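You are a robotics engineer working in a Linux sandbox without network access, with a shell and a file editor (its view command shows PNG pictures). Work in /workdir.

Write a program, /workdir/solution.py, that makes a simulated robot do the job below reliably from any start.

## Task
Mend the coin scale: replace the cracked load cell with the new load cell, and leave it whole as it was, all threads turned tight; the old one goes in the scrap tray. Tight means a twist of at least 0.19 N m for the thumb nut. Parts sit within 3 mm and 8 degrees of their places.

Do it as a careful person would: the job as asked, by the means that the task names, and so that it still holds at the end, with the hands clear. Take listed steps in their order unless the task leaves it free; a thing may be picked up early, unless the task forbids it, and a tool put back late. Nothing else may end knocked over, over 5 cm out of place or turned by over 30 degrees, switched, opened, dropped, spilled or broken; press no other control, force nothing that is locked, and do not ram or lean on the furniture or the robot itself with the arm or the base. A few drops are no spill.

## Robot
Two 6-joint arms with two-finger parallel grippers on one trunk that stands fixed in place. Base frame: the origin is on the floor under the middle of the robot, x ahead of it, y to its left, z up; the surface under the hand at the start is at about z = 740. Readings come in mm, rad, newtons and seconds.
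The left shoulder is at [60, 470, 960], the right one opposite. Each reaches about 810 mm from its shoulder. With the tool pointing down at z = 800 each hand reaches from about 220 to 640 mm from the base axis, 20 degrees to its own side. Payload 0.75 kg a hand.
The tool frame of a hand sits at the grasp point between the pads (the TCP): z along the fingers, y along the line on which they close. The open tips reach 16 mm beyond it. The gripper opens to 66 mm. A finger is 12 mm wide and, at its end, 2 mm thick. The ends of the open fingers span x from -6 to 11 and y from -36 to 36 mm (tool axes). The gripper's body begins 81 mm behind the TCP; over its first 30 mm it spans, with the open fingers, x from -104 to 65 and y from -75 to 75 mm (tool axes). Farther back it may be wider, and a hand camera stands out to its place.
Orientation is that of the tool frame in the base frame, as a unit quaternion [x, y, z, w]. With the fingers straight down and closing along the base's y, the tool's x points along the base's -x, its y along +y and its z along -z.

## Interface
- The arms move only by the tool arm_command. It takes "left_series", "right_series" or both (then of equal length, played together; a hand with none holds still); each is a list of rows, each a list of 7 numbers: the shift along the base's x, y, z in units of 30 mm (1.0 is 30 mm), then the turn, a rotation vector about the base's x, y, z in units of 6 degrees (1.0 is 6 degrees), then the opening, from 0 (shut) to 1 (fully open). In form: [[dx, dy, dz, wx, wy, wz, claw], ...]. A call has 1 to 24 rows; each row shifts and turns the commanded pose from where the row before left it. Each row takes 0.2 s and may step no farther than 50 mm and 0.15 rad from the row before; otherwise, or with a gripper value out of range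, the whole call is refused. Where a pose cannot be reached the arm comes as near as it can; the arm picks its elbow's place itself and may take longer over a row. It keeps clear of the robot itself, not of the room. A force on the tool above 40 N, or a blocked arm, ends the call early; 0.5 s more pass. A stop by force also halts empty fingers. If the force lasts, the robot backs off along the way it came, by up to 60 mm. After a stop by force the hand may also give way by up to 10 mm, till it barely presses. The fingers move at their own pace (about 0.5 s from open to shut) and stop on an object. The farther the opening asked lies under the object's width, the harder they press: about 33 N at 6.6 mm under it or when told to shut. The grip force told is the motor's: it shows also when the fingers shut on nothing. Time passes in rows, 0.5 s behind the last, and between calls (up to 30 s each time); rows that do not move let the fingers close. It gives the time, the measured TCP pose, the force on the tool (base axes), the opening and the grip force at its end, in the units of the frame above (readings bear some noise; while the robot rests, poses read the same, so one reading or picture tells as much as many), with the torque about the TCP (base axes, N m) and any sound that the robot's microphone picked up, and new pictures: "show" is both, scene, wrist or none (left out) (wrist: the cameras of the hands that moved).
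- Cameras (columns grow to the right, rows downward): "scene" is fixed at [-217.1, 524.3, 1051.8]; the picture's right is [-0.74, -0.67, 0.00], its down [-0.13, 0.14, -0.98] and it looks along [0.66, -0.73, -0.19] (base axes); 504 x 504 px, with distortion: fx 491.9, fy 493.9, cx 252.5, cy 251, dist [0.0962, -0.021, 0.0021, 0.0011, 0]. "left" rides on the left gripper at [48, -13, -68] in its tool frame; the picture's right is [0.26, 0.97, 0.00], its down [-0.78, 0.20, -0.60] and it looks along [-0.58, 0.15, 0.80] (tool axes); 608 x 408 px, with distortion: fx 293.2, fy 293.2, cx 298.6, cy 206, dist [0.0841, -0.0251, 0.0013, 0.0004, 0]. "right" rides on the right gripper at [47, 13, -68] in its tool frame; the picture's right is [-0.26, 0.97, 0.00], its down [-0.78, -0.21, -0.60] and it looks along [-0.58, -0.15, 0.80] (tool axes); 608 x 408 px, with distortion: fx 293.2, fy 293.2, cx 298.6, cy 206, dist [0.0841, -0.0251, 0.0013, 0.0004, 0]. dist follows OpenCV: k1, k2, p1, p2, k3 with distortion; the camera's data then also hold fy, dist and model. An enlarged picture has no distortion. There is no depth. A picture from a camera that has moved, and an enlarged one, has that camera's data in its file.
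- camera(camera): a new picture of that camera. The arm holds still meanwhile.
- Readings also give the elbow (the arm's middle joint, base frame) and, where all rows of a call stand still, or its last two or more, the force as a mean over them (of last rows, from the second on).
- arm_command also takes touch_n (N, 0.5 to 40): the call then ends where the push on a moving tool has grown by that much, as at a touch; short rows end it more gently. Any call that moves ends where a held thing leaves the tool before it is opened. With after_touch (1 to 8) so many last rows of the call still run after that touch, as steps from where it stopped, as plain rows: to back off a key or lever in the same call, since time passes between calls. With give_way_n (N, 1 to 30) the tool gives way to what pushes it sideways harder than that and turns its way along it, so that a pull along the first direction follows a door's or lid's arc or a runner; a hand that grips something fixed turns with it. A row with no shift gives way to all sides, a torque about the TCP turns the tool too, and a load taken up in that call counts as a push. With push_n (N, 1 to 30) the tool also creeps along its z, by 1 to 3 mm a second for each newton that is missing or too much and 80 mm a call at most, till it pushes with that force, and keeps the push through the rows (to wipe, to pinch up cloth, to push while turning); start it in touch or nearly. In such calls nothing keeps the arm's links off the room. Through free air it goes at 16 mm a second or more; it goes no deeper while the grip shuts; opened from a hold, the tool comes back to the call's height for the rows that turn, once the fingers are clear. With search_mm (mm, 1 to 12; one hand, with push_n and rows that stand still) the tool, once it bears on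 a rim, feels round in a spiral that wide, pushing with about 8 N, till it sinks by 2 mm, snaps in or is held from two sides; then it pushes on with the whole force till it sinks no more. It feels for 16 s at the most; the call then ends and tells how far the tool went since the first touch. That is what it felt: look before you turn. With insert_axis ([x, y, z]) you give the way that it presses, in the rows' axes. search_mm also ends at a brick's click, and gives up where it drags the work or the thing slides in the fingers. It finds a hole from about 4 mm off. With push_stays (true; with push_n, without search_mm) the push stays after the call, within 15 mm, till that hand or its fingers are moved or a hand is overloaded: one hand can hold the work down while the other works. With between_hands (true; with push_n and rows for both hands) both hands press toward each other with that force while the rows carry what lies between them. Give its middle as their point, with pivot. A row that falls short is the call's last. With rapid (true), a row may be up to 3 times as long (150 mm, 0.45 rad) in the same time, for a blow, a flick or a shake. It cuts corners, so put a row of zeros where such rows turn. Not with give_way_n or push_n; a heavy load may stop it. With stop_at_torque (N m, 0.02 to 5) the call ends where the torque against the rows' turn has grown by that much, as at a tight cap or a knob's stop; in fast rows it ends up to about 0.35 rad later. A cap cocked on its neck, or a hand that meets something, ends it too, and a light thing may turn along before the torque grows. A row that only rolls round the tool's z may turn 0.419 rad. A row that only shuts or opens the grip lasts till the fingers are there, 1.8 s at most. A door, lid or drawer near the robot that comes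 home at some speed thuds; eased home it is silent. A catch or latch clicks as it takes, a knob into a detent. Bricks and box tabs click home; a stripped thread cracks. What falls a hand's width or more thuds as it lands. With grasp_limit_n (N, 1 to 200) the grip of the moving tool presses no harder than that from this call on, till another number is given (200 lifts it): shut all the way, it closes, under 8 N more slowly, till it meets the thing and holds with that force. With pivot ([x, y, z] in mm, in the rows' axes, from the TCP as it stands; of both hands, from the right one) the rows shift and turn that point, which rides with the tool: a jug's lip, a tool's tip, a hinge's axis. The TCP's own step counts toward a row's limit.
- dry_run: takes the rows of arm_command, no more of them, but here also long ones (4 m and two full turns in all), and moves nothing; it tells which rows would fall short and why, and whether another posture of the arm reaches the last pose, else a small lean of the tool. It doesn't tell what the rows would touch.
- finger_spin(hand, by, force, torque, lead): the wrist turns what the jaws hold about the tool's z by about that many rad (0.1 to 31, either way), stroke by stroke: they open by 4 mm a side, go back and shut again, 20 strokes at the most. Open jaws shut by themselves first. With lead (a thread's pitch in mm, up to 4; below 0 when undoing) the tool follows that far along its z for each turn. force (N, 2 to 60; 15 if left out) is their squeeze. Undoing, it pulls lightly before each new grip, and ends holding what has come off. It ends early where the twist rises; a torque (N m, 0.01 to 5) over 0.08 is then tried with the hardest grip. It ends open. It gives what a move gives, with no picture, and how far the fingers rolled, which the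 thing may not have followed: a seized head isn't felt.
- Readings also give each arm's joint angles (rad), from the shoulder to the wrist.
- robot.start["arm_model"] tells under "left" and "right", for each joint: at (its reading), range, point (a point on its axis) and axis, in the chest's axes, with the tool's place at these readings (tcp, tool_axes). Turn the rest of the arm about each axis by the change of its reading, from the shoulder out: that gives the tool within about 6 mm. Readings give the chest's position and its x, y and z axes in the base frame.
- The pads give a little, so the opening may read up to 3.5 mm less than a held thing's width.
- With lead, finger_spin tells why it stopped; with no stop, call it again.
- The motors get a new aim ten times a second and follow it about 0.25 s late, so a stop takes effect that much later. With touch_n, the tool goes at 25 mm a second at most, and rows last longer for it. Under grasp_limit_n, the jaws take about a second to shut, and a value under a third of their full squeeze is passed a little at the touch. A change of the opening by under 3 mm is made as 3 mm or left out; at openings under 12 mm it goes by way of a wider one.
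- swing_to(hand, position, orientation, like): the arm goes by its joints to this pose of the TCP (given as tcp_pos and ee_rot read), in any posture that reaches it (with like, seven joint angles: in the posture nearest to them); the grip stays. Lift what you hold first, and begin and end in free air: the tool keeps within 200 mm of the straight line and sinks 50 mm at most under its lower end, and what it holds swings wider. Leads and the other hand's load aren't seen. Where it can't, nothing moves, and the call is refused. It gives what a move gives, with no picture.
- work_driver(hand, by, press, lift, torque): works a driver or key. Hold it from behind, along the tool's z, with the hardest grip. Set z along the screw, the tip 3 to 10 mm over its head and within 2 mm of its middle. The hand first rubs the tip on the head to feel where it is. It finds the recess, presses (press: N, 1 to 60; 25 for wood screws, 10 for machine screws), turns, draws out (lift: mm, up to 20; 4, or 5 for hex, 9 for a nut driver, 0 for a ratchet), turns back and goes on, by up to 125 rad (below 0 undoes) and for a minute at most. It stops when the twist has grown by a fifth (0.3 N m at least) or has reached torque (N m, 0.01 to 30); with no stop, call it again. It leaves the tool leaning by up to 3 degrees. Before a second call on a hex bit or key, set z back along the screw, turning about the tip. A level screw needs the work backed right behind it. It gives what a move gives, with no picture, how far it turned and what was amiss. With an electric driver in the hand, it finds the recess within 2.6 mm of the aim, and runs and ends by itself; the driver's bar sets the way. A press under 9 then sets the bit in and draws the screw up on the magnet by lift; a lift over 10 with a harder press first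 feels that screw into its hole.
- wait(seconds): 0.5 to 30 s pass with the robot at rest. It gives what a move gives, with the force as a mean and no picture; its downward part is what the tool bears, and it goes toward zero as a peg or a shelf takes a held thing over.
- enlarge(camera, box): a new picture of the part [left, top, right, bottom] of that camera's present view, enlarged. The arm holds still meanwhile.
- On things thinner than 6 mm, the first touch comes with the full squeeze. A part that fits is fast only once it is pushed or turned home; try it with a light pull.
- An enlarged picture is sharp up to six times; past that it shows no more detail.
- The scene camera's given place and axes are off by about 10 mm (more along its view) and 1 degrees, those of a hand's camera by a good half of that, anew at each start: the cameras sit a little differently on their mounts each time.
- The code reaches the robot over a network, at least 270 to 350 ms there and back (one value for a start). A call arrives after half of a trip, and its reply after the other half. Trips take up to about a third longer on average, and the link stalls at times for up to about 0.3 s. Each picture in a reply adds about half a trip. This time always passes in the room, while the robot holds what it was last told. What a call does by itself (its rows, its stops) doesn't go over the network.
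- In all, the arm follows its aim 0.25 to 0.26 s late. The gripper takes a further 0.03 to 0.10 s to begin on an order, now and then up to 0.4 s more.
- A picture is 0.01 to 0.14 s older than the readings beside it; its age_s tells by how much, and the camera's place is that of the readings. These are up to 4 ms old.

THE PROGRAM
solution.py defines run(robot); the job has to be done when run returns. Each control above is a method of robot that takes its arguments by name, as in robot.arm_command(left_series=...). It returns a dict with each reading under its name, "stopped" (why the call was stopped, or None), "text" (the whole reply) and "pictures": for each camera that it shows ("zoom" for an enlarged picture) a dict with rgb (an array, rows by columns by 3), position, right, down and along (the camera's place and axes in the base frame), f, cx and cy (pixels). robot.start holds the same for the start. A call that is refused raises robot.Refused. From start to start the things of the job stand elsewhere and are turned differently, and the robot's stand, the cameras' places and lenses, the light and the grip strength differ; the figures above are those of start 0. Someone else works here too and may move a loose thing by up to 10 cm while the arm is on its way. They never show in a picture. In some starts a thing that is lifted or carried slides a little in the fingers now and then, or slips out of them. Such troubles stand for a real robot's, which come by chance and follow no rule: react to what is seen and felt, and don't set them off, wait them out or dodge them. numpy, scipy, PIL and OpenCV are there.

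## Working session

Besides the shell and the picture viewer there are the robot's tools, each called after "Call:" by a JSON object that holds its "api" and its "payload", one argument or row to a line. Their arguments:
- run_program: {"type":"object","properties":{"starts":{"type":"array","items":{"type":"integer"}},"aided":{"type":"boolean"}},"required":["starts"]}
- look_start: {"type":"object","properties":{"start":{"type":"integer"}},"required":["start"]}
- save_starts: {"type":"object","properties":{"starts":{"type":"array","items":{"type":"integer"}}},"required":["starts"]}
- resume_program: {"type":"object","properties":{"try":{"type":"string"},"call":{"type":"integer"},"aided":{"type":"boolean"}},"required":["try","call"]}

Start 0 reads:
clock: 0.0
left_tcp_pos: [259.6, 129.0, 1085.9]
left_ee_rot: [0.001, 1.0, 0.009, -0.006]
left_contact_force: [-0.9, -0.1, 0.2]
left_moment: [-0.03, -0.05, 0.02]
left_gripper_width: 66.0
left_grasp_force: 0.2
left_joint angles: [1.04, 0.143, 0.0, 1.304, 0.002, 1.717, 1.037]
left_elbow: [111.9, 382.1, 1248.2]
right_tcp_pos: [321.7, -146.2, 1039.6]
right_ee_rot: [-0.002, 1.0, -0.008, -0.006]
right_contact_force: [-0.2, -0.1, -0.2]
right_moment: [0.0, 0.04, 0.02]
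right_gripper_width: 66.0
right_grasp_force: 0.1
right_joint angles: [0.89, 0.209, 0.0, 1.368, 0.0, 1.585, 0.887]
right_elbow: [135.9, -376.1, 1240.9]
chest position: [-0.2, -0.0, 960.1]
chest axes: [[1.0, 0.0, 0.0], [0.0, 1.0, 0.0], [0.0, 0.0, 1.0]]
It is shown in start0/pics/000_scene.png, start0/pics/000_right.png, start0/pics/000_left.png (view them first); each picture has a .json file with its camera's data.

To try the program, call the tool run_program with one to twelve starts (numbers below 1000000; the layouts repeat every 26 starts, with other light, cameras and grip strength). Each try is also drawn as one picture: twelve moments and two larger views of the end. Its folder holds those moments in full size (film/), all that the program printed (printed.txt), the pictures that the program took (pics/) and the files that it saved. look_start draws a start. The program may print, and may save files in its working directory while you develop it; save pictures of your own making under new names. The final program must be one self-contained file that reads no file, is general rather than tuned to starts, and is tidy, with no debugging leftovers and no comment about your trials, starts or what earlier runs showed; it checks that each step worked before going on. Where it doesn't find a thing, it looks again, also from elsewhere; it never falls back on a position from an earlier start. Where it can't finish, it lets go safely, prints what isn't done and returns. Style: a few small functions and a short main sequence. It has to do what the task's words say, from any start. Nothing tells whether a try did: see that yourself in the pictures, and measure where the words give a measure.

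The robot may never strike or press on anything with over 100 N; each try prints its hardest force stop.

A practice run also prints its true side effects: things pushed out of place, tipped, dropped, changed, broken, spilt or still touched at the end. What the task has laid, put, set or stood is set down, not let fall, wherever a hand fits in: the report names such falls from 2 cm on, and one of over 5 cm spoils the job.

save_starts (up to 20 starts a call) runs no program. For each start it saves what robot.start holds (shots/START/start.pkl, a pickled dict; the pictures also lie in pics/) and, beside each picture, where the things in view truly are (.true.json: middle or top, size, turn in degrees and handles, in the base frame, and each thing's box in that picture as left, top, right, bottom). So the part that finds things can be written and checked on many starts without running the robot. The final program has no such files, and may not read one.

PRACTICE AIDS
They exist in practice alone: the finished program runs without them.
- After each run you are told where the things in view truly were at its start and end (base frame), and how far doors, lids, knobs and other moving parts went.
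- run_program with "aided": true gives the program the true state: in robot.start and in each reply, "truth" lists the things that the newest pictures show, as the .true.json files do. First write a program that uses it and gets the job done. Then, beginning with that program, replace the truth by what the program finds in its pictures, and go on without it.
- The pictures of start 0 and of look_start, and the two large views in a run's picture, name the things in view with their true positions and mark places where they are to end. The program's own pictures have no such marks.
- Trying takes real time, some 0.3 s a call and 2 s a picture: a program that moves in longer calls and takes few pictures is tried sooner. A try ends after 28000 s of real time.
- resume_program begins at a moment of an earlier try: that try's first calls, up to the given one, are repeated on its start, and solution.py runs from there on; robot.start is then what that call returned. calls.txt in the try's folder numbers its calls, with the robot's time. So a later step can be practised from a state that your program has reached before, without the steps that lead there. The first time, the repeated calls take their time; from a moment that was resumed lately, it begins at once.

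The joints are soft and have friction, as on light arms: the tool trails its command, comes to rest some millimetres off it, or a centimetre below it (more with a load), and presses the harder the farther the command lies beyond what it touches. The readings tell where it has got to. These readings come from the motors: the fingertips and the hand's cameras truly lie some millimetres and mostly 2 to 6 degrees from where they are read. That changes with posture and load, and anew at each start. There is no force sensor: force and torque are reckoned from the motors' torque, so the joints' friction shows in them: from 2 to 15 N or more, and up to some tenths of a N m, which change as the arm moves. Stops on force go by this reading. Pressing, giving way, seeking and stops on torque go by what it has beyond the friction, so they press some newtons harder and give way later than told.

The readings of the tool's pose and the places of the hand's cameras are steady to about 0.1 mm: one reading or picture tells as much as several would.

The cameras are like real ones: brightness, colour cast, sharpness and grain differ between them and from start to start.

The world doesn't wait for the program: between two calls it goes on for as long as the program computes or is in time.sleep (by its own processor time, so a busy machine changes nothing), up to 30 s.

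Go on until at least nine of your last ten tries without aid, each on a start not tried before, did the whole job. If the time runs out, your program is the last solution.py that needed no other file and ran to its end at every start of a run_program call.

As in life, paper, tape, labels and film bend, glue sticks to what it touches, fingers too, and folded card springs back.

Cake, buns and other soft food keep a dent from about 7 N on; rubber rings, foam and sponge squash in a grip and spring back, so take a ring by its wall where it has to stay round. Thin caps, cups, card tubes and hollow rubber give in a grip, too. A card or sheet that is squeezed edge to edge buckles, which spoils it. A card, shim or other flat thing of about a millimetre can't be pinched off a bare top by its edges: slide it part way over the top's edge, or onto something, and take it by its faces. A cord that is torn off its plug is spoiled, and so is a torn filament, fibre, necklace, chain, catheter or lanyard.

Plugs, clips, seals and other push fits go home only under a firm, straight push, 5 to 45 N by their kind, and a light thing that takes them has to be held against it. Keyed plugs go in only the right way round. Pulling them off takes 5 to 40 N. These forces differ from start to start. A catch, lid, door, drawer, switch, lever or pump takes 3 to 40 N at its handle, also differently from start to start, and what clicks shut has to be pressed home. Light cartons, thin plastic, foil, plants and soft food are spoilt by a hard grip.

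```bash
cd /workdir; ls -laR . | head -50; cat start0/pics/*.json; nproc; free -g; python3 -V; pip list 2>/dev/null
```

```text
.:
total 16
drwxr-xr-x  4 agent agent 4096 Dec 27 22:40 .
drwxr-xr-x 22 root  root  4096 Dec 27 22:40 ..
drwxr-xr-x  2 agent agent 4096 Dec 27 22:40 pics
drwxr-xr-x  3 agent agent 4096 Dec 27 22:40 start0

./pics:
total 8
drwxr-xr-x 2 agent agent 4096 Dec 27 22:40 .
drwxr-xr-x 4 agent agent 4096 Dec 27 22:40 ..

./start0:
total 12
drwxr-xr-x 3 agent agent 4096 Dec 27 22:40 .
drwxr-xr-x 4 agent agent 4096 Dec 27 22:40 ..
drwxr-xr-x 2 agent agent 4096 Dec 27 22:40 pics

./start0/pics:
total 996
drwxr-xr-x 2 agent agent   4096 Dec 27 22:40 .
drwxr-xr-x 3 agent agent   4096 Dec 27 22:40 ..
-rw-r--r-- 1 agent agent    274 Jan  1  1970 000_left.json
-rw-r--r-- 1 agent agent 300679 Jan  1  1970 000_left.png
-rw-r--r-- 1 agent agent    275 Jan  1  1970 000_right.json
-rw-r--r-- 1 agent agent 341897 Jan  1  1970 000_right.png
-rw-r--r-- 1 agent agent    274 Jan  1  1970 000_scene.json
-rw-r--r-- 1 agent agent 350810 Jan  1  1970 000_scene.png
{"position": [212.6, 114.8, 1153.7], "right": [-0.2523, 0.9675, 0.0199], "down": [0.7841, 0.1923, 0.5901], "along": [0.5671, 0.1644, -0.8071], "f": 293.2, "cx": 298.6, "cy": 206.0, "fy": 293.2, "dist": [0.0841, -0.0251, 0.0013, 0.0004, 0], "model": "radial", "age_s": 0.033}{"position": [274.5, -132.8, 1106.4], "right": [0.2541, 0.967, -0.0202], "down": [0.7843, -0.1938, 0.5893], "along": [0.566, -0.1656, -0.8076], "f": 293.2, "cx": 298.6, "cy": 206.0, "fy": 293.2, "dist": [0.0841, -0.0251, 0.0013, 0.0004, 0], "model": "radial", "age_s": 0.044}{"position": [-217.1, 524.3, 1051.8], "right": [-0.7409, -0.6716, 0.0], "down": [-0.1268, 0.1398, -0.982], "along": [0.6596, -0.7276, -0.1887], "f": 491.9, "cx": 252.5, "cy":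 251.0, "fy": 493.9, "dist": [0.0962, -0.021, 0.0021, 0.0011, 0], "model": "radial", "age_s": 0.024}2
               total        used        free      shared  buff/cache   available
Mem:               3           0           3           0           0           3
Swap:              0           0           0
Python 3.13.15
```

View /workdir/start0/pics/000_scene.png

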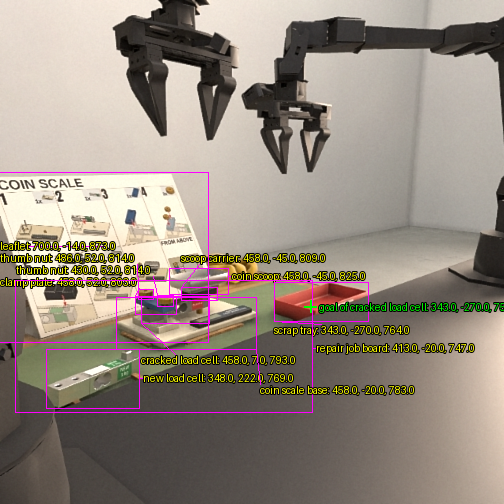

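View /workdir/start0/pics/000_right.png

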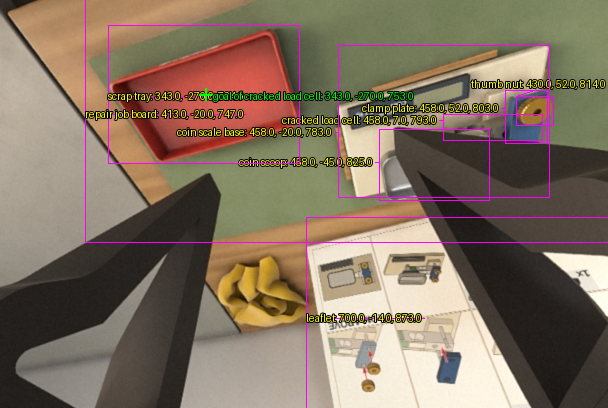

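View /workdir/start0/pics/000_left.png

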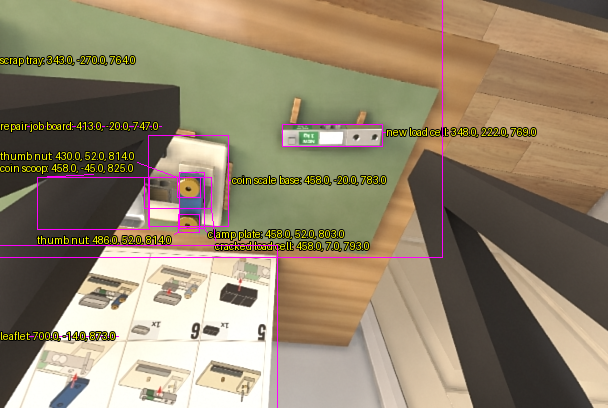

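Call:
{"api": "save_starts", "payload": {
  "starts": [0,1,2,3,4,5,6,7,8,9,10,11,12,13,14,15,16,17,18,19]
}}

```text
shots/0: start.pkl, pics/000_scene.true.json, pics/000_right.true.json, pics/000_left.true.json
shots/1: start.pkl, pics/000_scene.true.json, pics/000_right.true.json, pics/000_left.true.json
shots/2: start.pkl, pics/000_scene.true.json, pics/000_right.true.json, pics/000_left.true.json
shots/3: start.pkl, pics/000_scene.true.json, pics/000_right.true.json, pics/000_left.true.json
shots/4: start.pkl, pics/000_scene.true.json, pics/000_right.true.json, pics/000_left.true.json
shots/5: start.pkl, pics/000_scene.true.json, pics/000_right.true.json, pics/000_left.true.json
shots/6: start.pkl, pics/000_scene.true.json, pics/000_right.true.json, pics/000_left.true.json
shots/7: start.pkl, pics/000_scene.true.json, pics/000_right.true.json, pics/000_left.true.json
shots/8: start.pkl, pics/000_scene.true.json, pics/000_right.true.json, pics/000_left.true.json
shots/9: start.pkl, pics/000_scene.true.json, pics/000_right.true.json, pics/000_left.true.json
shots/10: start.pkl, pics/000_scene.true.json, pics/000_right.true.json, pics/000_left.true.json
shots/11: start.pkl, pics/000_scene.true.json, pics/000_right.true.json, pics/000_left.true.json
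shots/12: start.pkl, pics/000_scene.true.json, pics/000_right.true.json, pics/000_left.true.json
shots/13: start.pkl, pics/000_scene.true.json, pics/000_right.true.json, pics/000_left.true.json
shots/14: start.pkl, pics/000_scene.true.json, pics/000_right.true.json, pics/000_left.true.json
shots/15: start.pkl, pics/000_scene.true.json, pics/000_right.true.json, pics/000_left.true.json
shots/16: start.pkl, pics/000_scene.true.json, pics/000_right.true.json, pics/000_left.true.json
shots/17: start.pkl, pics/000_scene.true.json, pics/000_right.true.json, pics/000_left.true.json
shots/18: start.pkl, pics/000_scene.true.json, pics/000_right.true.json, pics/000_left.true.json
shots/19: start.pkl, pics/000_scene.true.json, pics/000_right.true.json, pics/000_left.true.json
```

Call:
{"api": "look_start", "payload": {
  "start": 1
}}

```text
clock: 0.0
left_tcp_pos: [407.6, 243.5, 988.2]
left_ee_rot: [0.002, 1.0, 0.006, -0.009]
left_contact_force: [-0.1, 1.1, 0.2]
left_moment: [0.0, 0.04, -0.02]
left_gripper_width: 66.0
left_grasp_force: 0.0
left_joint angles: [0.578, 0.22, 0.0, 1.524, 0.0, 1.419, 0.574]
left_elbow: [163.0, 402.0, 1240.1]
right_tcp_pos: [340.4, -90.7, 994.0]
right_ee_rot: [-0.004, 1.0, -0.008, -0.006]
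right_contact_force: [0.1, 0.8, -0.4]
right_moment: [0.04, -0.02, -0.02]
right_gripper_width: 66.0
right_grasp_force: 0.0
right_joint angles: [0.934, 0.417, 0.0, 1.208, 0.002, 1.538, 0.925]
right_elbow: [165.1, -327.9, 1210.1]
chest position: [0.1, -0.0, 960.1]
chest axes: [[1.0, 0.0004, 0.0], [-0.0004, 1.0, 0.0], [0.0, 0.0, 1.0]]
pictures: runs/002_start1/pics/000_scene.png, runs/002_start1/pics/000_right.png, runs/002_start1/pics/000_left.png
```

```bash
cd /workdir; ls -R shots/0; cat shots/0/pics/000_scene.true.json; echo; python3 -c "
import pickle
d=pickle.load(open('shots/0/start.pkl','rb'))
for k,v in d.items():
    if k=='pictures':
        for c,p in v.items(): print(c,{a:(b.shape if a=='rgb' else b) for a,b in p.items()})
    else: print(k,v)
"; python3 -c "
import numpy, scipy, cv2, PIL; print(numpy.__version__, scipy.__version__, cv2.__version__, PIL.__version__)
try:
    import matplotlib; print('mpl')
except Exception as e: print(e)
"; which gcc g++
```

```text
shots/0:
pics
start.pkl

shots/0/pics:
000_left.json
000_left.png
000_left.true.json
000_right.json
000_right.png
000_right.true.json
000_scene.json
000_scene.png
000_scene.true.json
{"time_s": 0.0, "things": [{"name": "new load cell", "centre": [348.0, 222.0, 769.0], "size": [130.0, 22.0, 33.0], "yaw": -78.0, "tilt": 3, "foot_top_z": [749.0, 790.0], "box": [46, 349, 139, 408]}, {"name": "clamp plate", "centre": [458.0, 52.0, 803.0], "size": [28.0, 78.0, 9.0], "yaw": -90.0, "tilt": 0, "foot_top_z": [799.0, 808.0], "box": [135, 296, 176, 314]}, {"name": "scoop carrier", "centre": [458.0, -45.0, 809.0], "size": [60.0, 30.0, 20.0], "yaw": -90.0, "tilt": 0, "foot_top_z": [799.0, 819.0], "box": [181, 287, 217, 300]}, {"name": "coin scoop", "centre": [458.0, -45.0, 825.0], "size": [104.0, 57.0, 27.0], "yaw":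 -90.0, "tilt": 0, "foot_top_z": [812.0, 839.0], "box": [169, 268, 228, 294]}, {"name": "thumb nut", "centre": [430.0, 52.0, 814.0], "size": [26.0, 26.0, 13.0], "yaw": -90.0, "tilt": 0, "foot_top_z": [808.0, 821.0], "box": [157, 295, 173, 306]}, {"name": "thumb nut", "centre": [486.0, 52.0, 814.0], "size": [26.0, 26.0, 13.0], "yaw": -90.0, "tilt": 0, "foot_top_z": [808.0, 821.0], "box": [138, 289, 153, 299]}, {"name": "cracked load cell", "centre": [458.0, 7.0, 793.0], "size": [130.0, 22.0, 33.0], "yaw": -90.0, "tilt": 0, "foot_top_z": [777.0, 810.0], "box": [141, 296, 209, 323]}, {"name": "scrap", "top": [343.0, -270.0, 753.0], "size": [184.0, 94.0], "yaw": -90.0}, {"name": "scrap tray", "centre": [343.0, -270.0, 764.0], "size": [190.0, 100.0, 30.0], "yaw": -90.0, "tilt": 0, "foot_top_z": [749.0, 779.0], "box": [274, 282, 368, 321]}, {"name": "repair job board", "centre": [413.0, -20.0, 747.0], "size": [740.0, 290.0, 15.0], "yaw": -90.0, "tilt": 0, "foot_top_z": [740.0, 755.0], "box": [15, 280, 312, 412]}, {"name": "coin scale base", "centre": [458.0, -20.0, 783.0], "size": [216.0, 136.0, 68.0], "yaw": -90.0, "tilt": 0, "foot_top_z": [749.0, 817.0], "box": [116, 297, 256, 349]}, {"name": "leaflet", "centre": [700.0, -14.0, 873.0], "size": [420.0, 193.0, 265.0], "yaw": -86.0, "tilt": 0, "foot_top_z": [740.0, 1005.0], "box": [-1, 172, 208, 342]}]}
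stopped None
text clock: 0.0
left_tcp_pos: [259.6, 129.0, 1085.9]
left_ee_rot: [0.001, 1.0, 0.009, -0.006]
left_contact_force: [-0.9, -0.1, 0.2]
left_moment: [-0.03, -0.05, 0.02]
left_gripper_width: 66.0
left_grasp_force: 0.2
left_joint angles: [1.04, 0.143, 0.0, 1.304, 0.002, 1.717, 1.037]
left_elbow: [111.9, 382.1, 1248.2]
right_tcp_pos: [321.7, -146.2, 1039.6]
right_ee_rot: [-0.002, 1.0, -0.008, -0.006]
right_contact_force: [-0.2, -0.1, -0.2]
right_moment: [0.0, 0.04, 0.02]
right_gripper_width: 66.0
right_grasp_force: 0.1
right_joint angles: [0.89, 0.209, 0.0, 1.368, 0.0, 1.585, 0.887]
right_elbow: [135.9, -376.1, 1240.9]
chest position: [-0.2, -0.0, 960.1]
chest axes: [[1.0, 0.0, 0.0], [0.0, 1.0, 0.0], [0.0, 0.0, 1.0]]
clock 0.0
left_tcp_pos [259.6, 129.0, 1085.9]
left_ee_rot [0.001, 1.0, 0.009, -0.006]
left_contact_force [-0.9, -0.1, 0.2]
left_moment [-0.03, -0.05, 0.02]
left_gripper_width 66.0
left_grasp_force 0.2
left_joint angles [1.04, 0.143, 0.0, 1.304, 0.002, 1.717, 1.037]
left_elbow [111.9, 382.1, 1248.2]
right_tcp_pos [321.7, -146.2, 1039.6]
right_ee_rot [-0.002, 1.0, -0.008, -0.006]
right_contact_force [-0.2, -0.1, -0.2]
right_moment [0.0, 0.04, 0.02]
right_gripper_width 66.0
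right_grasp_force 0.1
right_joint angles [0.89, 0.209, 0.0, 1.368, 0.0, 1.585, 0.887]
right_elbow [135.9, -376.1, 1240.9]
chest position [-0.2, -0.0, 960.1]
chest axes [[1.0, 0.0, 0.0], [0.0, 1.0, 0.0], [0.0, 0.0, 1.0]]
scene {'position': array([-217.1,  524.3, 1051.8]), 'right': array([-0.7409, -0.6716,  0.    ]), 'down': array([-0.1268,  0.1398, -0.982 ]), 'along': array([ 0.6596, -0.7276, -0.1887]), 'f': 491.9, 'cx': 252.5, 'cy': 251.0, 'fy': 493.9, 'dist': array([ 0.0962, -0.021 ,  0.0021,  0.0011,  0.    ]), 'model': 'radial', 'age_s': 0.024, 'rgb': (504, 504, 3)}
right {'position': array([ 274.5, -132.8, 1106.4]), 'right': array([ 0.2541,  0.967 , -0.0202]), 'down': array([ 0.7843, -0.1938,  0.5893]), 'along': array([ 0.566 , -0.1656, -0.8076]), 'f': 293.2, 'cx': 298.6, 'cy': 206.0, 'fy': 293.2, 'dist': array([ 0.0841, -0.0251,  0.0013,  0.0004,  0.    ]), 'model': 'radial', 'age_s': 0.044, 'rgb': (408, 608, 3)}
left {'position': array([ 212.6,  114.8, 1153.7]), 'right': array([-0.2523,  0.9675,  0.0199]), 'down': array([0.7841, 0.1923, 0.5901]), 'along': array([ 0.5671,  0.1644, -0.8071]), 'f': 293.2, 'cx': 298.6, 'cy': 206.0, 'fy': 293.2, 'dist': array([ 0.0841, -0.0251,  0.0013,  0.0004,  0.    ]), 'model': 'radial', 'age_s': 0.033, 'rgb': (408, 608, 3)}
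arm_model {'left': {'at': [1.03987, 0.14312, 0.00017, 1.30359, 0.00209, 1.71671, 1.0369], 'range': [[-3.05433, 3.05433], [-1.81514, 1.22173], [0.0, 0.0], [0.03491, 3.10669], [-3.05433, 3.05433], [-1.8326, 2.19911], [-3.05433, 3.05433]], 'point': [[60.0, 470.0, -48.1], [60.0, 470.0, 0.0], [60.0, 470.0, 0.0], [111.5, 382.3, 288.4], [212.0, 211.1, 313.2], [262.3, 125.6, 325.6], [260.9, 127.4, 220.9]], 'axis': [[0.0, 0.0, -1.0], [0.8623, 0.5064, 0.0], [0.0, 0.0, 0.0], [0.8623, 0.5064, 0.0], [-0.5025, 0.8557, -0.1238], [0.8624, 0.5061, -0.0022], [0.0129, -0.0178, 0.9998]], 'slides': [False, False, False, False, False, False, False], 'tcp': [259.8, 129.1, 125.9], 'tool_axes': [[-0.9999, 0.0023, 0.0122], [0.0025, 0.9998, 0.0177], [-0.0121, 0.0178, -0.9998]]}, 'right': {'at': [0.89082, 0.20892, 0.00017, 1.36869, 0.00017, 1.58528, 0.8868], 'range': [[-3.05433, 3.05433], [-1.81514, 1.22173], [0.0, 0.0], [0.03491, 3.10669], [-3.05433, 3.05433], [-1.8326, 2.19911], [-3.05433, 3.05433]], 'point': [[60.0, -470.0, -48.0], [60.0, -470.0, 0.0], [60.0, -470.0, 0.0], [135.8, -376.3, 281.1], [261.5, -220.8, 279.7], [324.4, -143.0, 279.0], [323.0, -144.8, 174.3]], 'axis': [[0.0, 0.0, 1.0], [-0.7776, 0.6288, 0.0], [0.0, 0.0, 0.0], [-0.7776, 0.6288, 0.0], [0.6288, 0.7776, -0.0069], [-0.7776, 0.6288, 0.0002], [-0.0137, -0.0165, -0.9998]], 'slides': [False, False, False, False, False, False, False], 'tcp': [321.7, -146.3, 79.4], 'tool_axes': [[-0.9999, -0.0032, 0.0129], [-0.0034, 0.9999, -0.0165], [-0.0129, -0.0165, -0.9998]]}}
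2.3.5 1.16.1 4.12.0 12.3.0
No module named 'matplotlib'which: no gcc in (/usr/local/sbin:/usr/local/bin:/usr/sbin:/usr/bin:/sbin:/bin)
which: no g++ in (/usr/local/sbin:/usr/local/bin:/usr/sbin:/usr/bin:/sbin:/bin)
```

View /workdir/runs/002_start1/pics/000_scene.png

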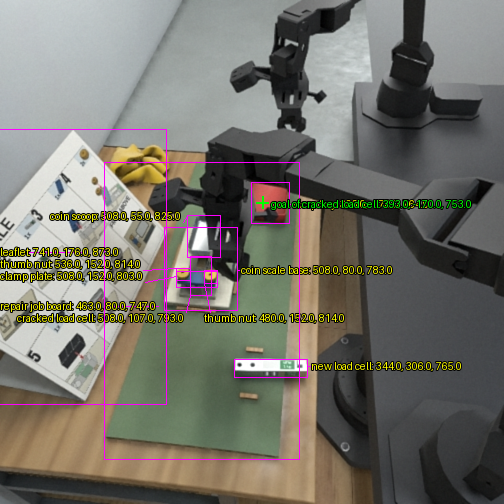

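Call:
{"api": "save_starts", "payload": {
  "starts": [20,21,22,23,24,25,26,27,28,29,30,31,32,33,34,35,36,37,38,39]
}}

```text
shots/20: start.pkl, pics/000_scene.true.json, pics/000_right.true.json, pics/000_left.true.json
shots/21: start.pkl, pics/000_scene.true.json, pics/000_right.true.json, pics/000_left.true.json
shots/22: start.pkl, pics/000_scene.true.json, pics/000_right.true.json, pics/000_left.true.json
shots/23: start.pkl, pics/000_scene.true.json, pics/000_right.true.json, pics/000_left.true.json
shots/24: start.pkl, pics/000_scene.true.json, pics/000_right.true.json, pics/000_left.true.json
shots/25: start.pkl, pics/000_scene.true.json, pics/000_right.true.json, pics/000_left.true.json
shots/26: start.pkl, pics/000_scene.true.json, pics/000_right.true.json, pics/000_left.true.json
shots/27: start.pkl, pics/000_scene.true.json, pics/000_right.true.json, pics/000_left.true.json
shots/28: start.pkl, pics/000_scene.true.json, pics/000_right.true.json, pics/000_left.true.json
shots/29: start.pkl, pics/000_scene.true.json, pics/000_right.true.json, pics/000_left.true.json
shots/30: start.pkl, pics/000_scene.true.json, pics/000_right.true.json, pics/000_left.true.json
shots/31: start.pkl, pics/000_scene.true.json, pics/000_right.true.json, pics/000_left.true.json
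shots/32: start.pkl, pics/000_scene.true.json, pics/000_right.true.json, pics/000_left.true.json
shots/33: start.pkl, pics/000_scene.true.json, pics/000_right.true.json, pics/000_left.true.json
shots/34: start.pkl, pics/000_scene.true.json, pics/000_right.true.json, pics/000_left.true.json
shots/35: start.pkl, pics/000_scene.true.json, pics/000_right.true.json, pics/000_left.true.json
shots/36: start.pkl, pics/000_scene.true.json, pics/000_right.true.json, pics/000_left.true.json
shots/37: start.pkl, pics/000_scene.true.json, pics/000_right.true.json, pics/000_left.true.json
shots/38: start.pkl, pics/000_scene.true.json, pics/000_right.true.json, pics/000_left.true.json
shots/39: start.pkl, pics/000_scene.true.json, pics/000_right.true.json, pics/000_left.true.json
```

```bash
cd /workdir; mkdir -p tools tmp; cat > tools/table.py <<'E'
import json,glob,pickle,numpy as np,sys
for s in range(40):
    th={}
    for c in ['scene','left','right']:
        for t in json.load(open(f'shots/{s}/pics/000_{c}.true.json'))['things']:
            n=t['name']
            if n=='thumb nut':
                th.setdefault(n,set()).add(tuple(t['centre']))
            else: th[n]=t
    d=pickle.load(open(f'shots/{s}/start.pkl','rb'))
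    f=lambda n: (th[n]['centre'],th[n]['yaw'],th[n].get('tilt')) if n in th else None
    print(s,'base',f('coin scale base'),'new',f('new load cell'),'tray',f('scrap tray'),'board',f('repair job board'),'leaf',f('leaflet'), 'cam',d['pictures']['scene']['position'], [k for k in th if k not in ('new load cell','clamp plate','scoop carrier','coin scoop','thumb nut','cracked load cell','scrap','scrap tray','repair job board','coin scale base','leaflet')])
E
python3 tools/table.py | sed 's/\.0//g'
```

```text
0 base ([458, -20, 783], -90, 0) new ([348, 222, 769], -78, 3) tray ([343, -270, 764], -90, 0) board ([413, -20, 747], -90, 0) leaf ([700, -14, 873], -86, 0) cam [-217.1  524.3 1051.8] []
1 base ([508, 80, 783], -90, 0) new ([344, 306, 765], -174, 0) tray ([393, -170, 764], -90, 0) board ([463, 80, 747], -90, 0) leaf ([741, 176, 873], -96, 0) cam [ 316.4  681.6 1513.9] []
2 base ([508, -120, 783], -90, 0) new ([494, 94, 765], -79, 0) tray ([393, -370, 764], -90, 0) board ([463, -120, 747], -90, 0) leaf ([770, -132, 873], -92, 0) cam [ 245.4    4.7 1694.8] []
3 base ([458, 30, 783], -90, 0) new ([441, 256, 765], -151, 0) tray ([343, -220, 764], -90, 0) board ([413, 30, 747], -90, 0) leaf None cam [  47.9 -845.7 1671.3] []
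4 base ([508, -120, 783], -90, 0) new ([466, 110, 765], -66, 0) tray ([393, -370, 764], -90, 0) board ([463, -120, 747], -90, 0) leaf None cam [ 136.2  667.5 1709.3] []
5 base ([458, -20, 783], -90, 0) new ([468, 210, 765], 108, 0) tray ([343, -270, 764], -90, 0) board ([413, -20, 747], -90, 0) leaf None cam [ 158.8  861.  1665.1] []
6 base ([458, -70, 783], -90, 0) new ([370, 145, 765], -12, 0) tray ([343, -320, 764], -90, 0) board ([413, -70, 747], -90, 0) leaf ([719, -70, 873], -89, 0) cam [-107.7  354.8 1368. ] []
7 base ([458, -20, 783], -90, 0) new ([383, 193, 765], 149, 0) tray ([343, -270, 764], -90, 0) board ([413, -20, 747], -90, 0) leaf ([691, -19, 873], -90, 0) cam [-307.6 1063.7 1750.4] []
8 base ([458, -70, 783], -90, 0) new ([450, 160, 765], 87, 0) tray ([343, -320, 764], -90, 0) board ([413, -70, 747], -90, 0) leaf ([697, -94, 873], -90, 0) cam [-227.5  455.1 1060.6] []
9 base ([458, -20, 783], -90, 0) new ([402, 184, 765], 163, 0) tray ([343, -270, 764], -90, 0) board ([413, -20, 747], -90, 0) leaf ([680, 52, 873], -88, 0) cam [ 192.9  622.8 1345.5] []
10 base ([458, -70, 783], -90, 0) new ([407, 176, 765], 33, 0) tray ([343, -320, 764], -90, 0) board ([413, -70, 747], -90, 0) leaf ([702, -38, 873], -87, 0) cam [-177.  488. 1076.] []
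11 base ([458, -20, 783], -90, 0) new ([422, 205, 765], -155, 0) tray ([343, -270, 764], -90, 0) board ([413, -20, 747], -90, 0) leaf ([731, 26, 873], -91, 0) cam [  26.8  842.7 1604.1] []
12 base ([458, 30, 783], -90, 0) new ([426, 277, 765], -121, 0) tray ([343, -220, 764], -90, 0) board ([413, 30, 747], -90, 0) leaf ([707, 129, 873], -97, 0) cam [  63.    61.7 1722.4] []
13 base ([458, 80, 783], -90, 0) new ([433, 312, 765], -21, 0) tray ([343, -170, 764], -90, 0) board ([413, 80, 747], -90, 0) leaf ([709, 136, 873], -97, 0) cam [-555.4 -643.6 1220.7] []
14 base ([458, -20, 783], -90, 0) new ([366, 206, 769], -115, 6) tray ([343, -270, 764], -90, 0) board ([413, -20, 747], -90, 0) leaf ([681, -34, 873], -87, 0) cam [-1.5000e+00  8.4810e+02  1.5721e+03] []
15 base ([458, -20, 783], -90, 0) new ([328, 215, 771], -90, 0) tray ([343, -270, 764], -90, 0) board ([413, -20, 747], -90, 0) leaf ([713, -26, 873], -87, 0) cam [ 230.5 -661.  1431.6] []
16 base ([458, -20, 783], -90, 0) new ([416, 202, 765], -179, 0) tray ([343, -270, 764], -90, 0) board ([413, -20, 747], -90, 0) leaf None cam [ -14.8  884.7 1581.8] []
17 base ([458, -70, 783], -90, 0) new ([401, 155, 765], 83, 0) tray ([343, -320, 764], -90, 0) board ([413, -70, 747], -90, 0) leaf ([689, -4, 873], -86, 0) cam [-490.1  617.3 1273.4] []
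18 base ([458, -20, 783], -90, 0) new ([323, 197, 771], -69, 0) tray ([343, -270, 764], -90, 0) board ([413, -20, 747], -90, 0) leaf None cam [  -7.1  914.6 1568.8] []
19 base ([508, -120, 783], -90, 0) new ([472, 97, 765], -106, 0) tray ([393, -370, 764], -90, 0) board ([463, -120, 747], -90, 0) leaf ([751, -117, 873], -83, 0) cam [ 183.9  526.3 1315.8] ['duster']
20 base ([458, -70, 783], -90, 0) new ([421, 140, 765], -56, 0) tray ([343, -320, 764], -90, 0) board ([413, -70, 747], -90, 0) leaf ([724, -99, 873], -92, 0) cam [ 212.4 -288.2 1687.1] ['duster']
21 base ([458, 30, 783], -90, 0) new ([400, 270, 765], -156, 0) tray ([343, -220, 764], -90, 0) board ([413, 30, 747], -90, 0) leaf ([708, 25, 873], -93, 0) cam [ 151.7  218.5 1667.4] []
22 base ([458, 80, 783], -90, 0) new ([376, 313, 769], -151, 4) tray ([343, -170, 764], -90, 0) board ([413, 80, 747], -90, 0) leaf None cam [ 220.9  744.1 1338.3] []
23 base ([458, -20, 783], -90, 0) new ([413, 212, 765], 177, 0) tray ([343, -270, 764], -90, 0) board ([413, -20, 747], -90, 0) leaf ([704, 64, 873], -93, 0) cam [-106.1  -74.7 2039.8] []
24 base ([458, -20, 783], -90, 0) new ([302, 184, 765], 38, 0) tray ([343, -270, 764], -90, 0) board ([413, -20, 747], -90, 0) leaf ([704, 0, 873], -97, 0) cam [ -40.2  856.3 1580.9] ['duster']
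25 base ([458, -20, 783], -90, 0) new ([413, 191, 765], -87, 0) tray ([343, -270, 764], -90, 0) board ([413, -20, 747], -90, 0) leaf ([725, -52, 873], -89, 0) cam [ 177.4 -222.3 1685.9] []
26 base ([458, -20, 783], -90, 0) new ([348, 222, 769], -78, 3) tray ([343, -270, 764], -90, 0) board ([413, -20, 747], -90, 0) leaf ([700, -14, 873], -86, 0) cam [ 160.7  548.  1456.1] []
27 base ([508, 80, 783], -90, 0) new ([344, 306, 765], -174, 0) tray ([393, -170, 764], -90, 0) board ([463, 80, 747], -90, 0) leaf ([741, 176, 873], -96, 0) cam [ 205.9  284.3 1750.2] []
28 base ([508, -120, 783], -90, 0) new ([494, 94, 765], -79, 0) tray ([393, -370, 764], -90, 0) board ([463, -120, 747], -90, 0) leaf None cam [ 321.8  463.7 1429.3] []
29 base ([458, 30, 783], -90, 0) new ([441, 256, 765], -151, 0) tray ([343, -220, 764], -90, 0) board ([413, 30, 747], -90, 0) leaf None cam [  56.7  506.7 1481.1] []
30 base ([508, -120, 783], -90, 0) new ([466, 110, 765], -66, 0) tray ([393, -370, 764], -90, 0) board ([463, -120, 747], -90, 0) leaf None cam [ 239.7 -305.7 1703.3] ['duster']
31 base ([458, -20, 783], -90, 0) new ([468, 210, 765], 108, 0) tray ([343, -270, 764], -90, 0) board ([413, -20, 747], -90, 0) leaf ([697, 58, 873], -95, 0) cam [ 313.1  715.1 1267.2] []
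32 base ([458, -70, 783], -90, 0) new ([370, 145, 765], -12, 0) tray ([343, -320, 764], -90, 0) board ([413, -70, 747], -90, 0) leaf ([719, -70, 873], -89, 0) cam [ 113.4  -87.4 1688.3] []
33 base ([458, -20, 783], -90, 0) new ([383, 193, 765], 149, 0) tray ([343, -270, 764], -90, 0) board ([413, -20, 747], -90, 0) leaf ([691, -19, 873], -90, 0) cam [  33.9   -4.7 1653.7] ['duster']
34 base ([458, -70, 783], -90, 0) new ([450, 160, 765], 87, 0) tray ([343, -320, 764], -90, 0) board ([413, -70, 747], -90, 0) leaf ([697, -94, 873], -90, 0) cam [  40.5  -47.5 1674. ] []
35 base ([458, -20, 783], -90, 0) new ([402, 184, 765], 163, 0) tray ([343, -270, 764], -90, 0) board ([413, -20, 747], -90, 0) leaf ([680, 52, 873], -88, 0) cam [  42.6   15.4 1694.9] []
36 base ([458, -70, 783], -90, 0) new ([407, 176, 765], 33, 0) tray ([343, -320, 764], -90, 0) board ([413, -70, 747], -90, 0) leaf ([702, -39, 873], -87, 0) cam [ 137.6 -708.2 1401.4] []
37 base ([458, -20, 783], -90, 0) new ([422, 205, 765], -155, 0) tray ([343, -270, 764], -90, 0) board ([413, -20, 747], -90, 0) leaf None cam [ 236.8  538.5 1485.2] []
38 base ([458, 30, 783], -90, 0) new ([426, 277, 765], -121, 0) tray ([343, -220, 764], -90, 0) board ([413, 30, 747], -90, 0) leaf ([707, 129, 873], -97, 0) cam [ 193.6  949.  1657.3] []
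39 base ([458, 80, 783], -90, 0) new ([433, 312, 765], -21, 0) tray ([343, -170, 764], -90, 0) board ([413, 80, 747], -90, 0) leaf ([709, 136, 873], -97, 0) cam [  91.   915.6 1680.4] []
```

```bash
cd /workdir; cat > tools/sheet.py <<'E'
import sys,pickle,numpy as np,cv2
cam=sys.argv[1]; ids=[int(a) for a in sys.argv[3:]]
ims=[]
for s in ids:
    d=pickle.load(open(f'shots/{s}/start.pkl','rb'))
    im=d['pictures'][cam]['rgb'][...,::-1].copy()
    if cam=='scene': im=cv2.resize(im,(504,504))
    cv2.putText(im,str(s),(5,20),0,0.7,(0,255,255),2)
    ims.append(im)
n=3
while len(ims)%n: ims.append(ims[0]*0)
cv2.imwrite(sys.argv[2],np.vstack([np.hstack(ims[i:i+n]) for i in range(0,len(ims),n)]))
E
python3 tools/sheet.py scene tmp/a.png 0 1 2 3 4 5 6 7 8; python3 tools/sheet.py left tmp/b.png 0 1 2 3 4 5 6 7 8;  python3 tools/sheet.py right tmp/c.png 0 1 2 3 4 5 6 7 8
```

```text
(no output)
```

View /workdir/tmp/a.png

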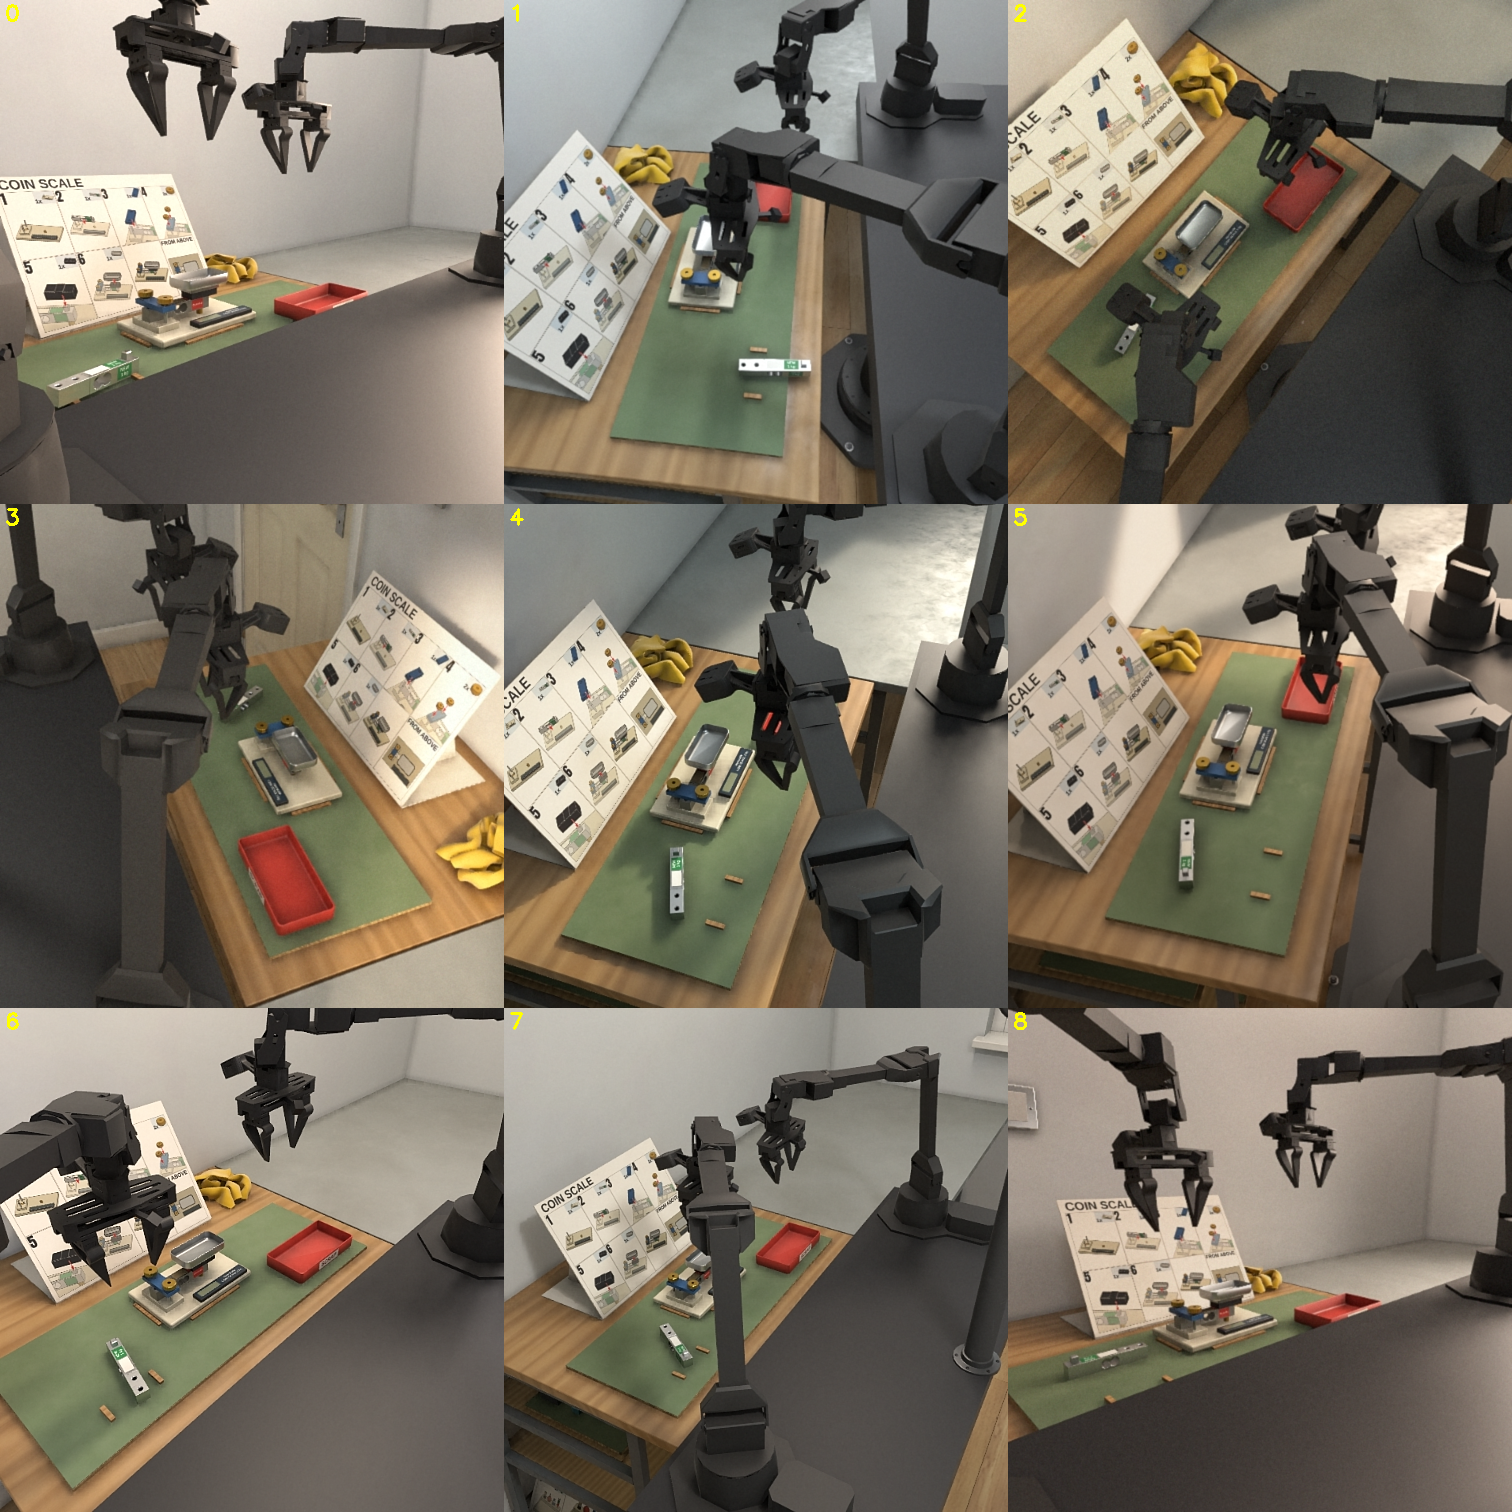

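View /workdir/tmp/b.png

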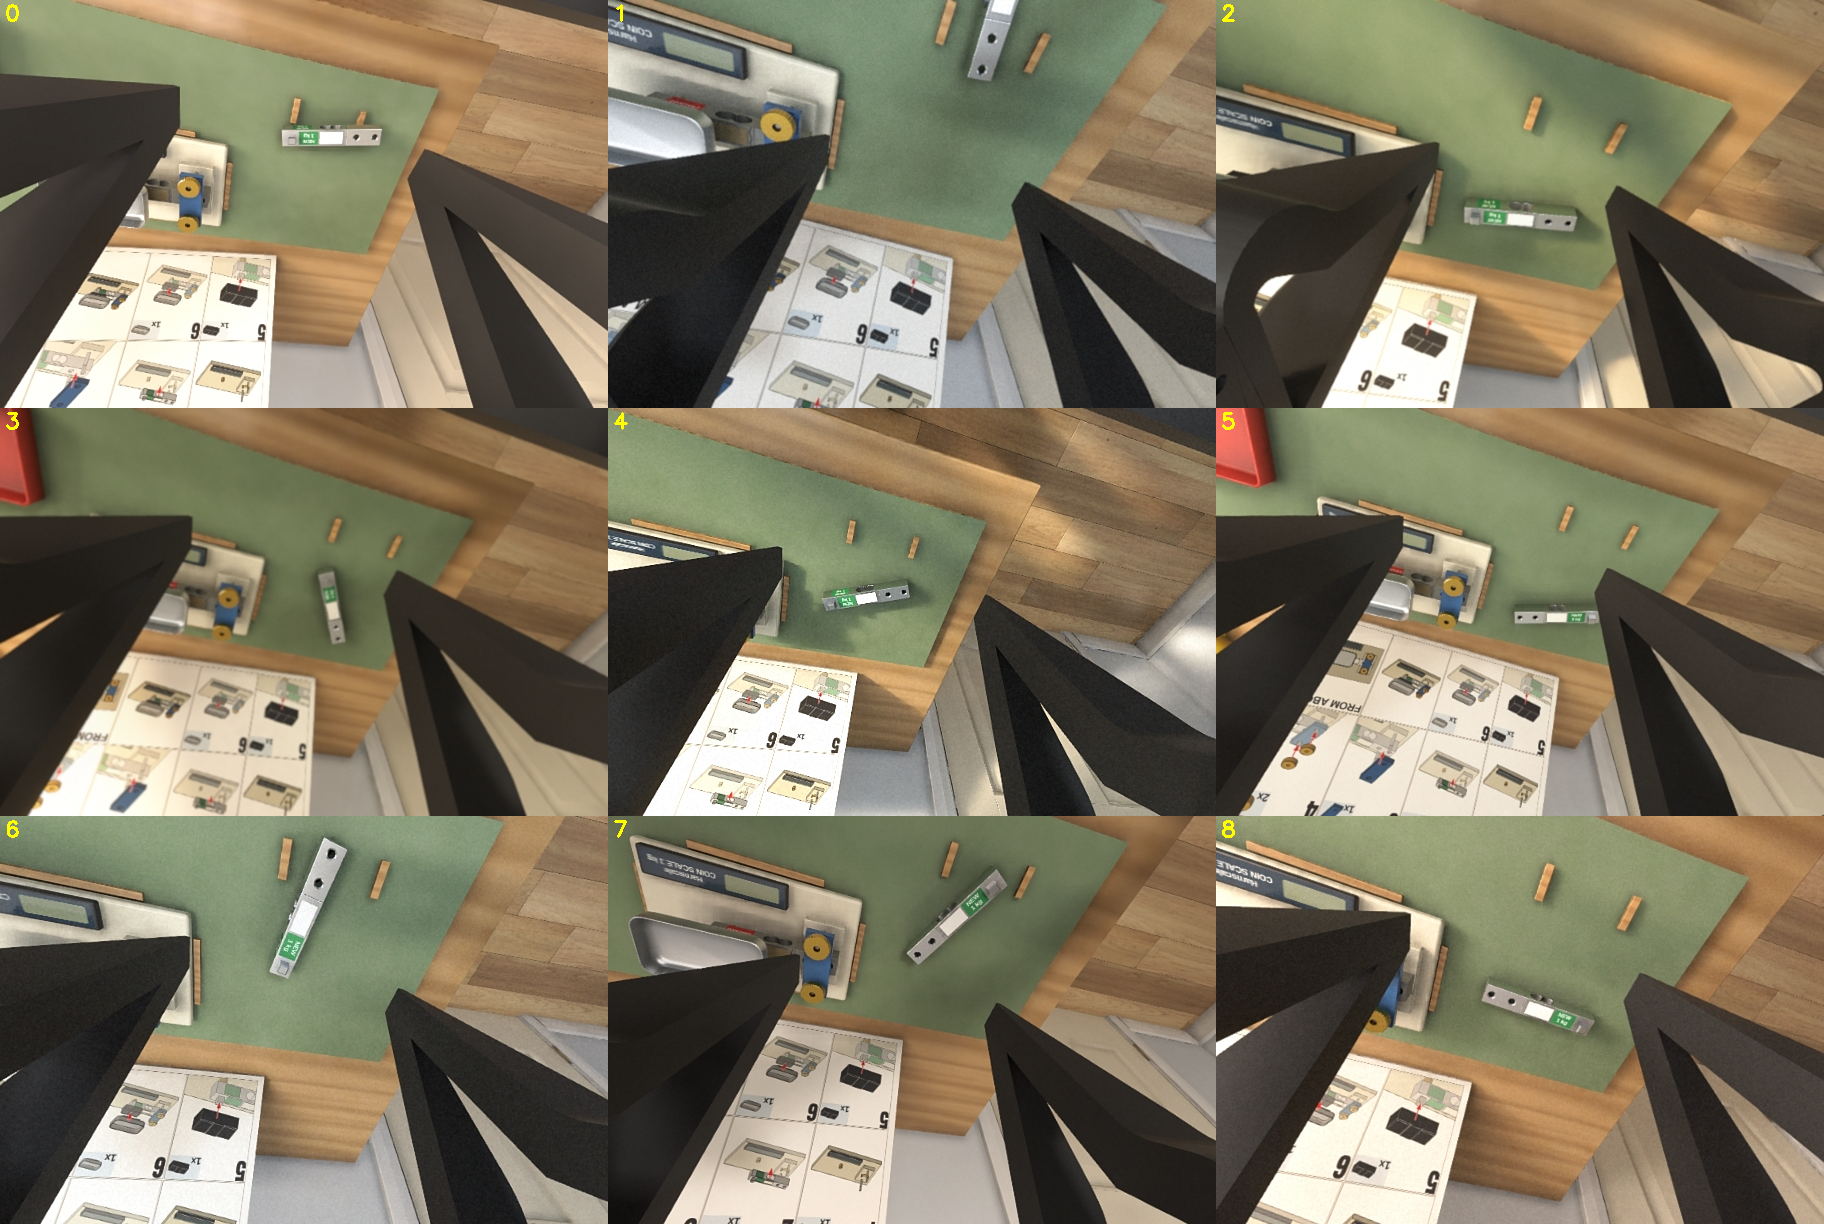

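```bash
cd /workdir; cat > solution.py <<'E'
import numpy as np
from scipy.spatial.transform import Rotation as Rot
def run(robot):
    for box in ([0,165,210,345],[0,175,105,280],[90,175,200,285],[10,250,110,345],[90,240,200,330],[110,255,260,355],[125,270,205,335],[165,255,245,330],[40,335,145,415]):
        r=robot.enlarge(camera='scene',box=box)
        print(box,r['pictures']['zoom']['rgb'].shape,{k:v for k,v in r['pictures']['zoom'].items() if k!='rgb'})
    print(r['text'])
    print([k for k in r])
    print([a for a in dir(robot)])
E
```

```text
(no output)
```

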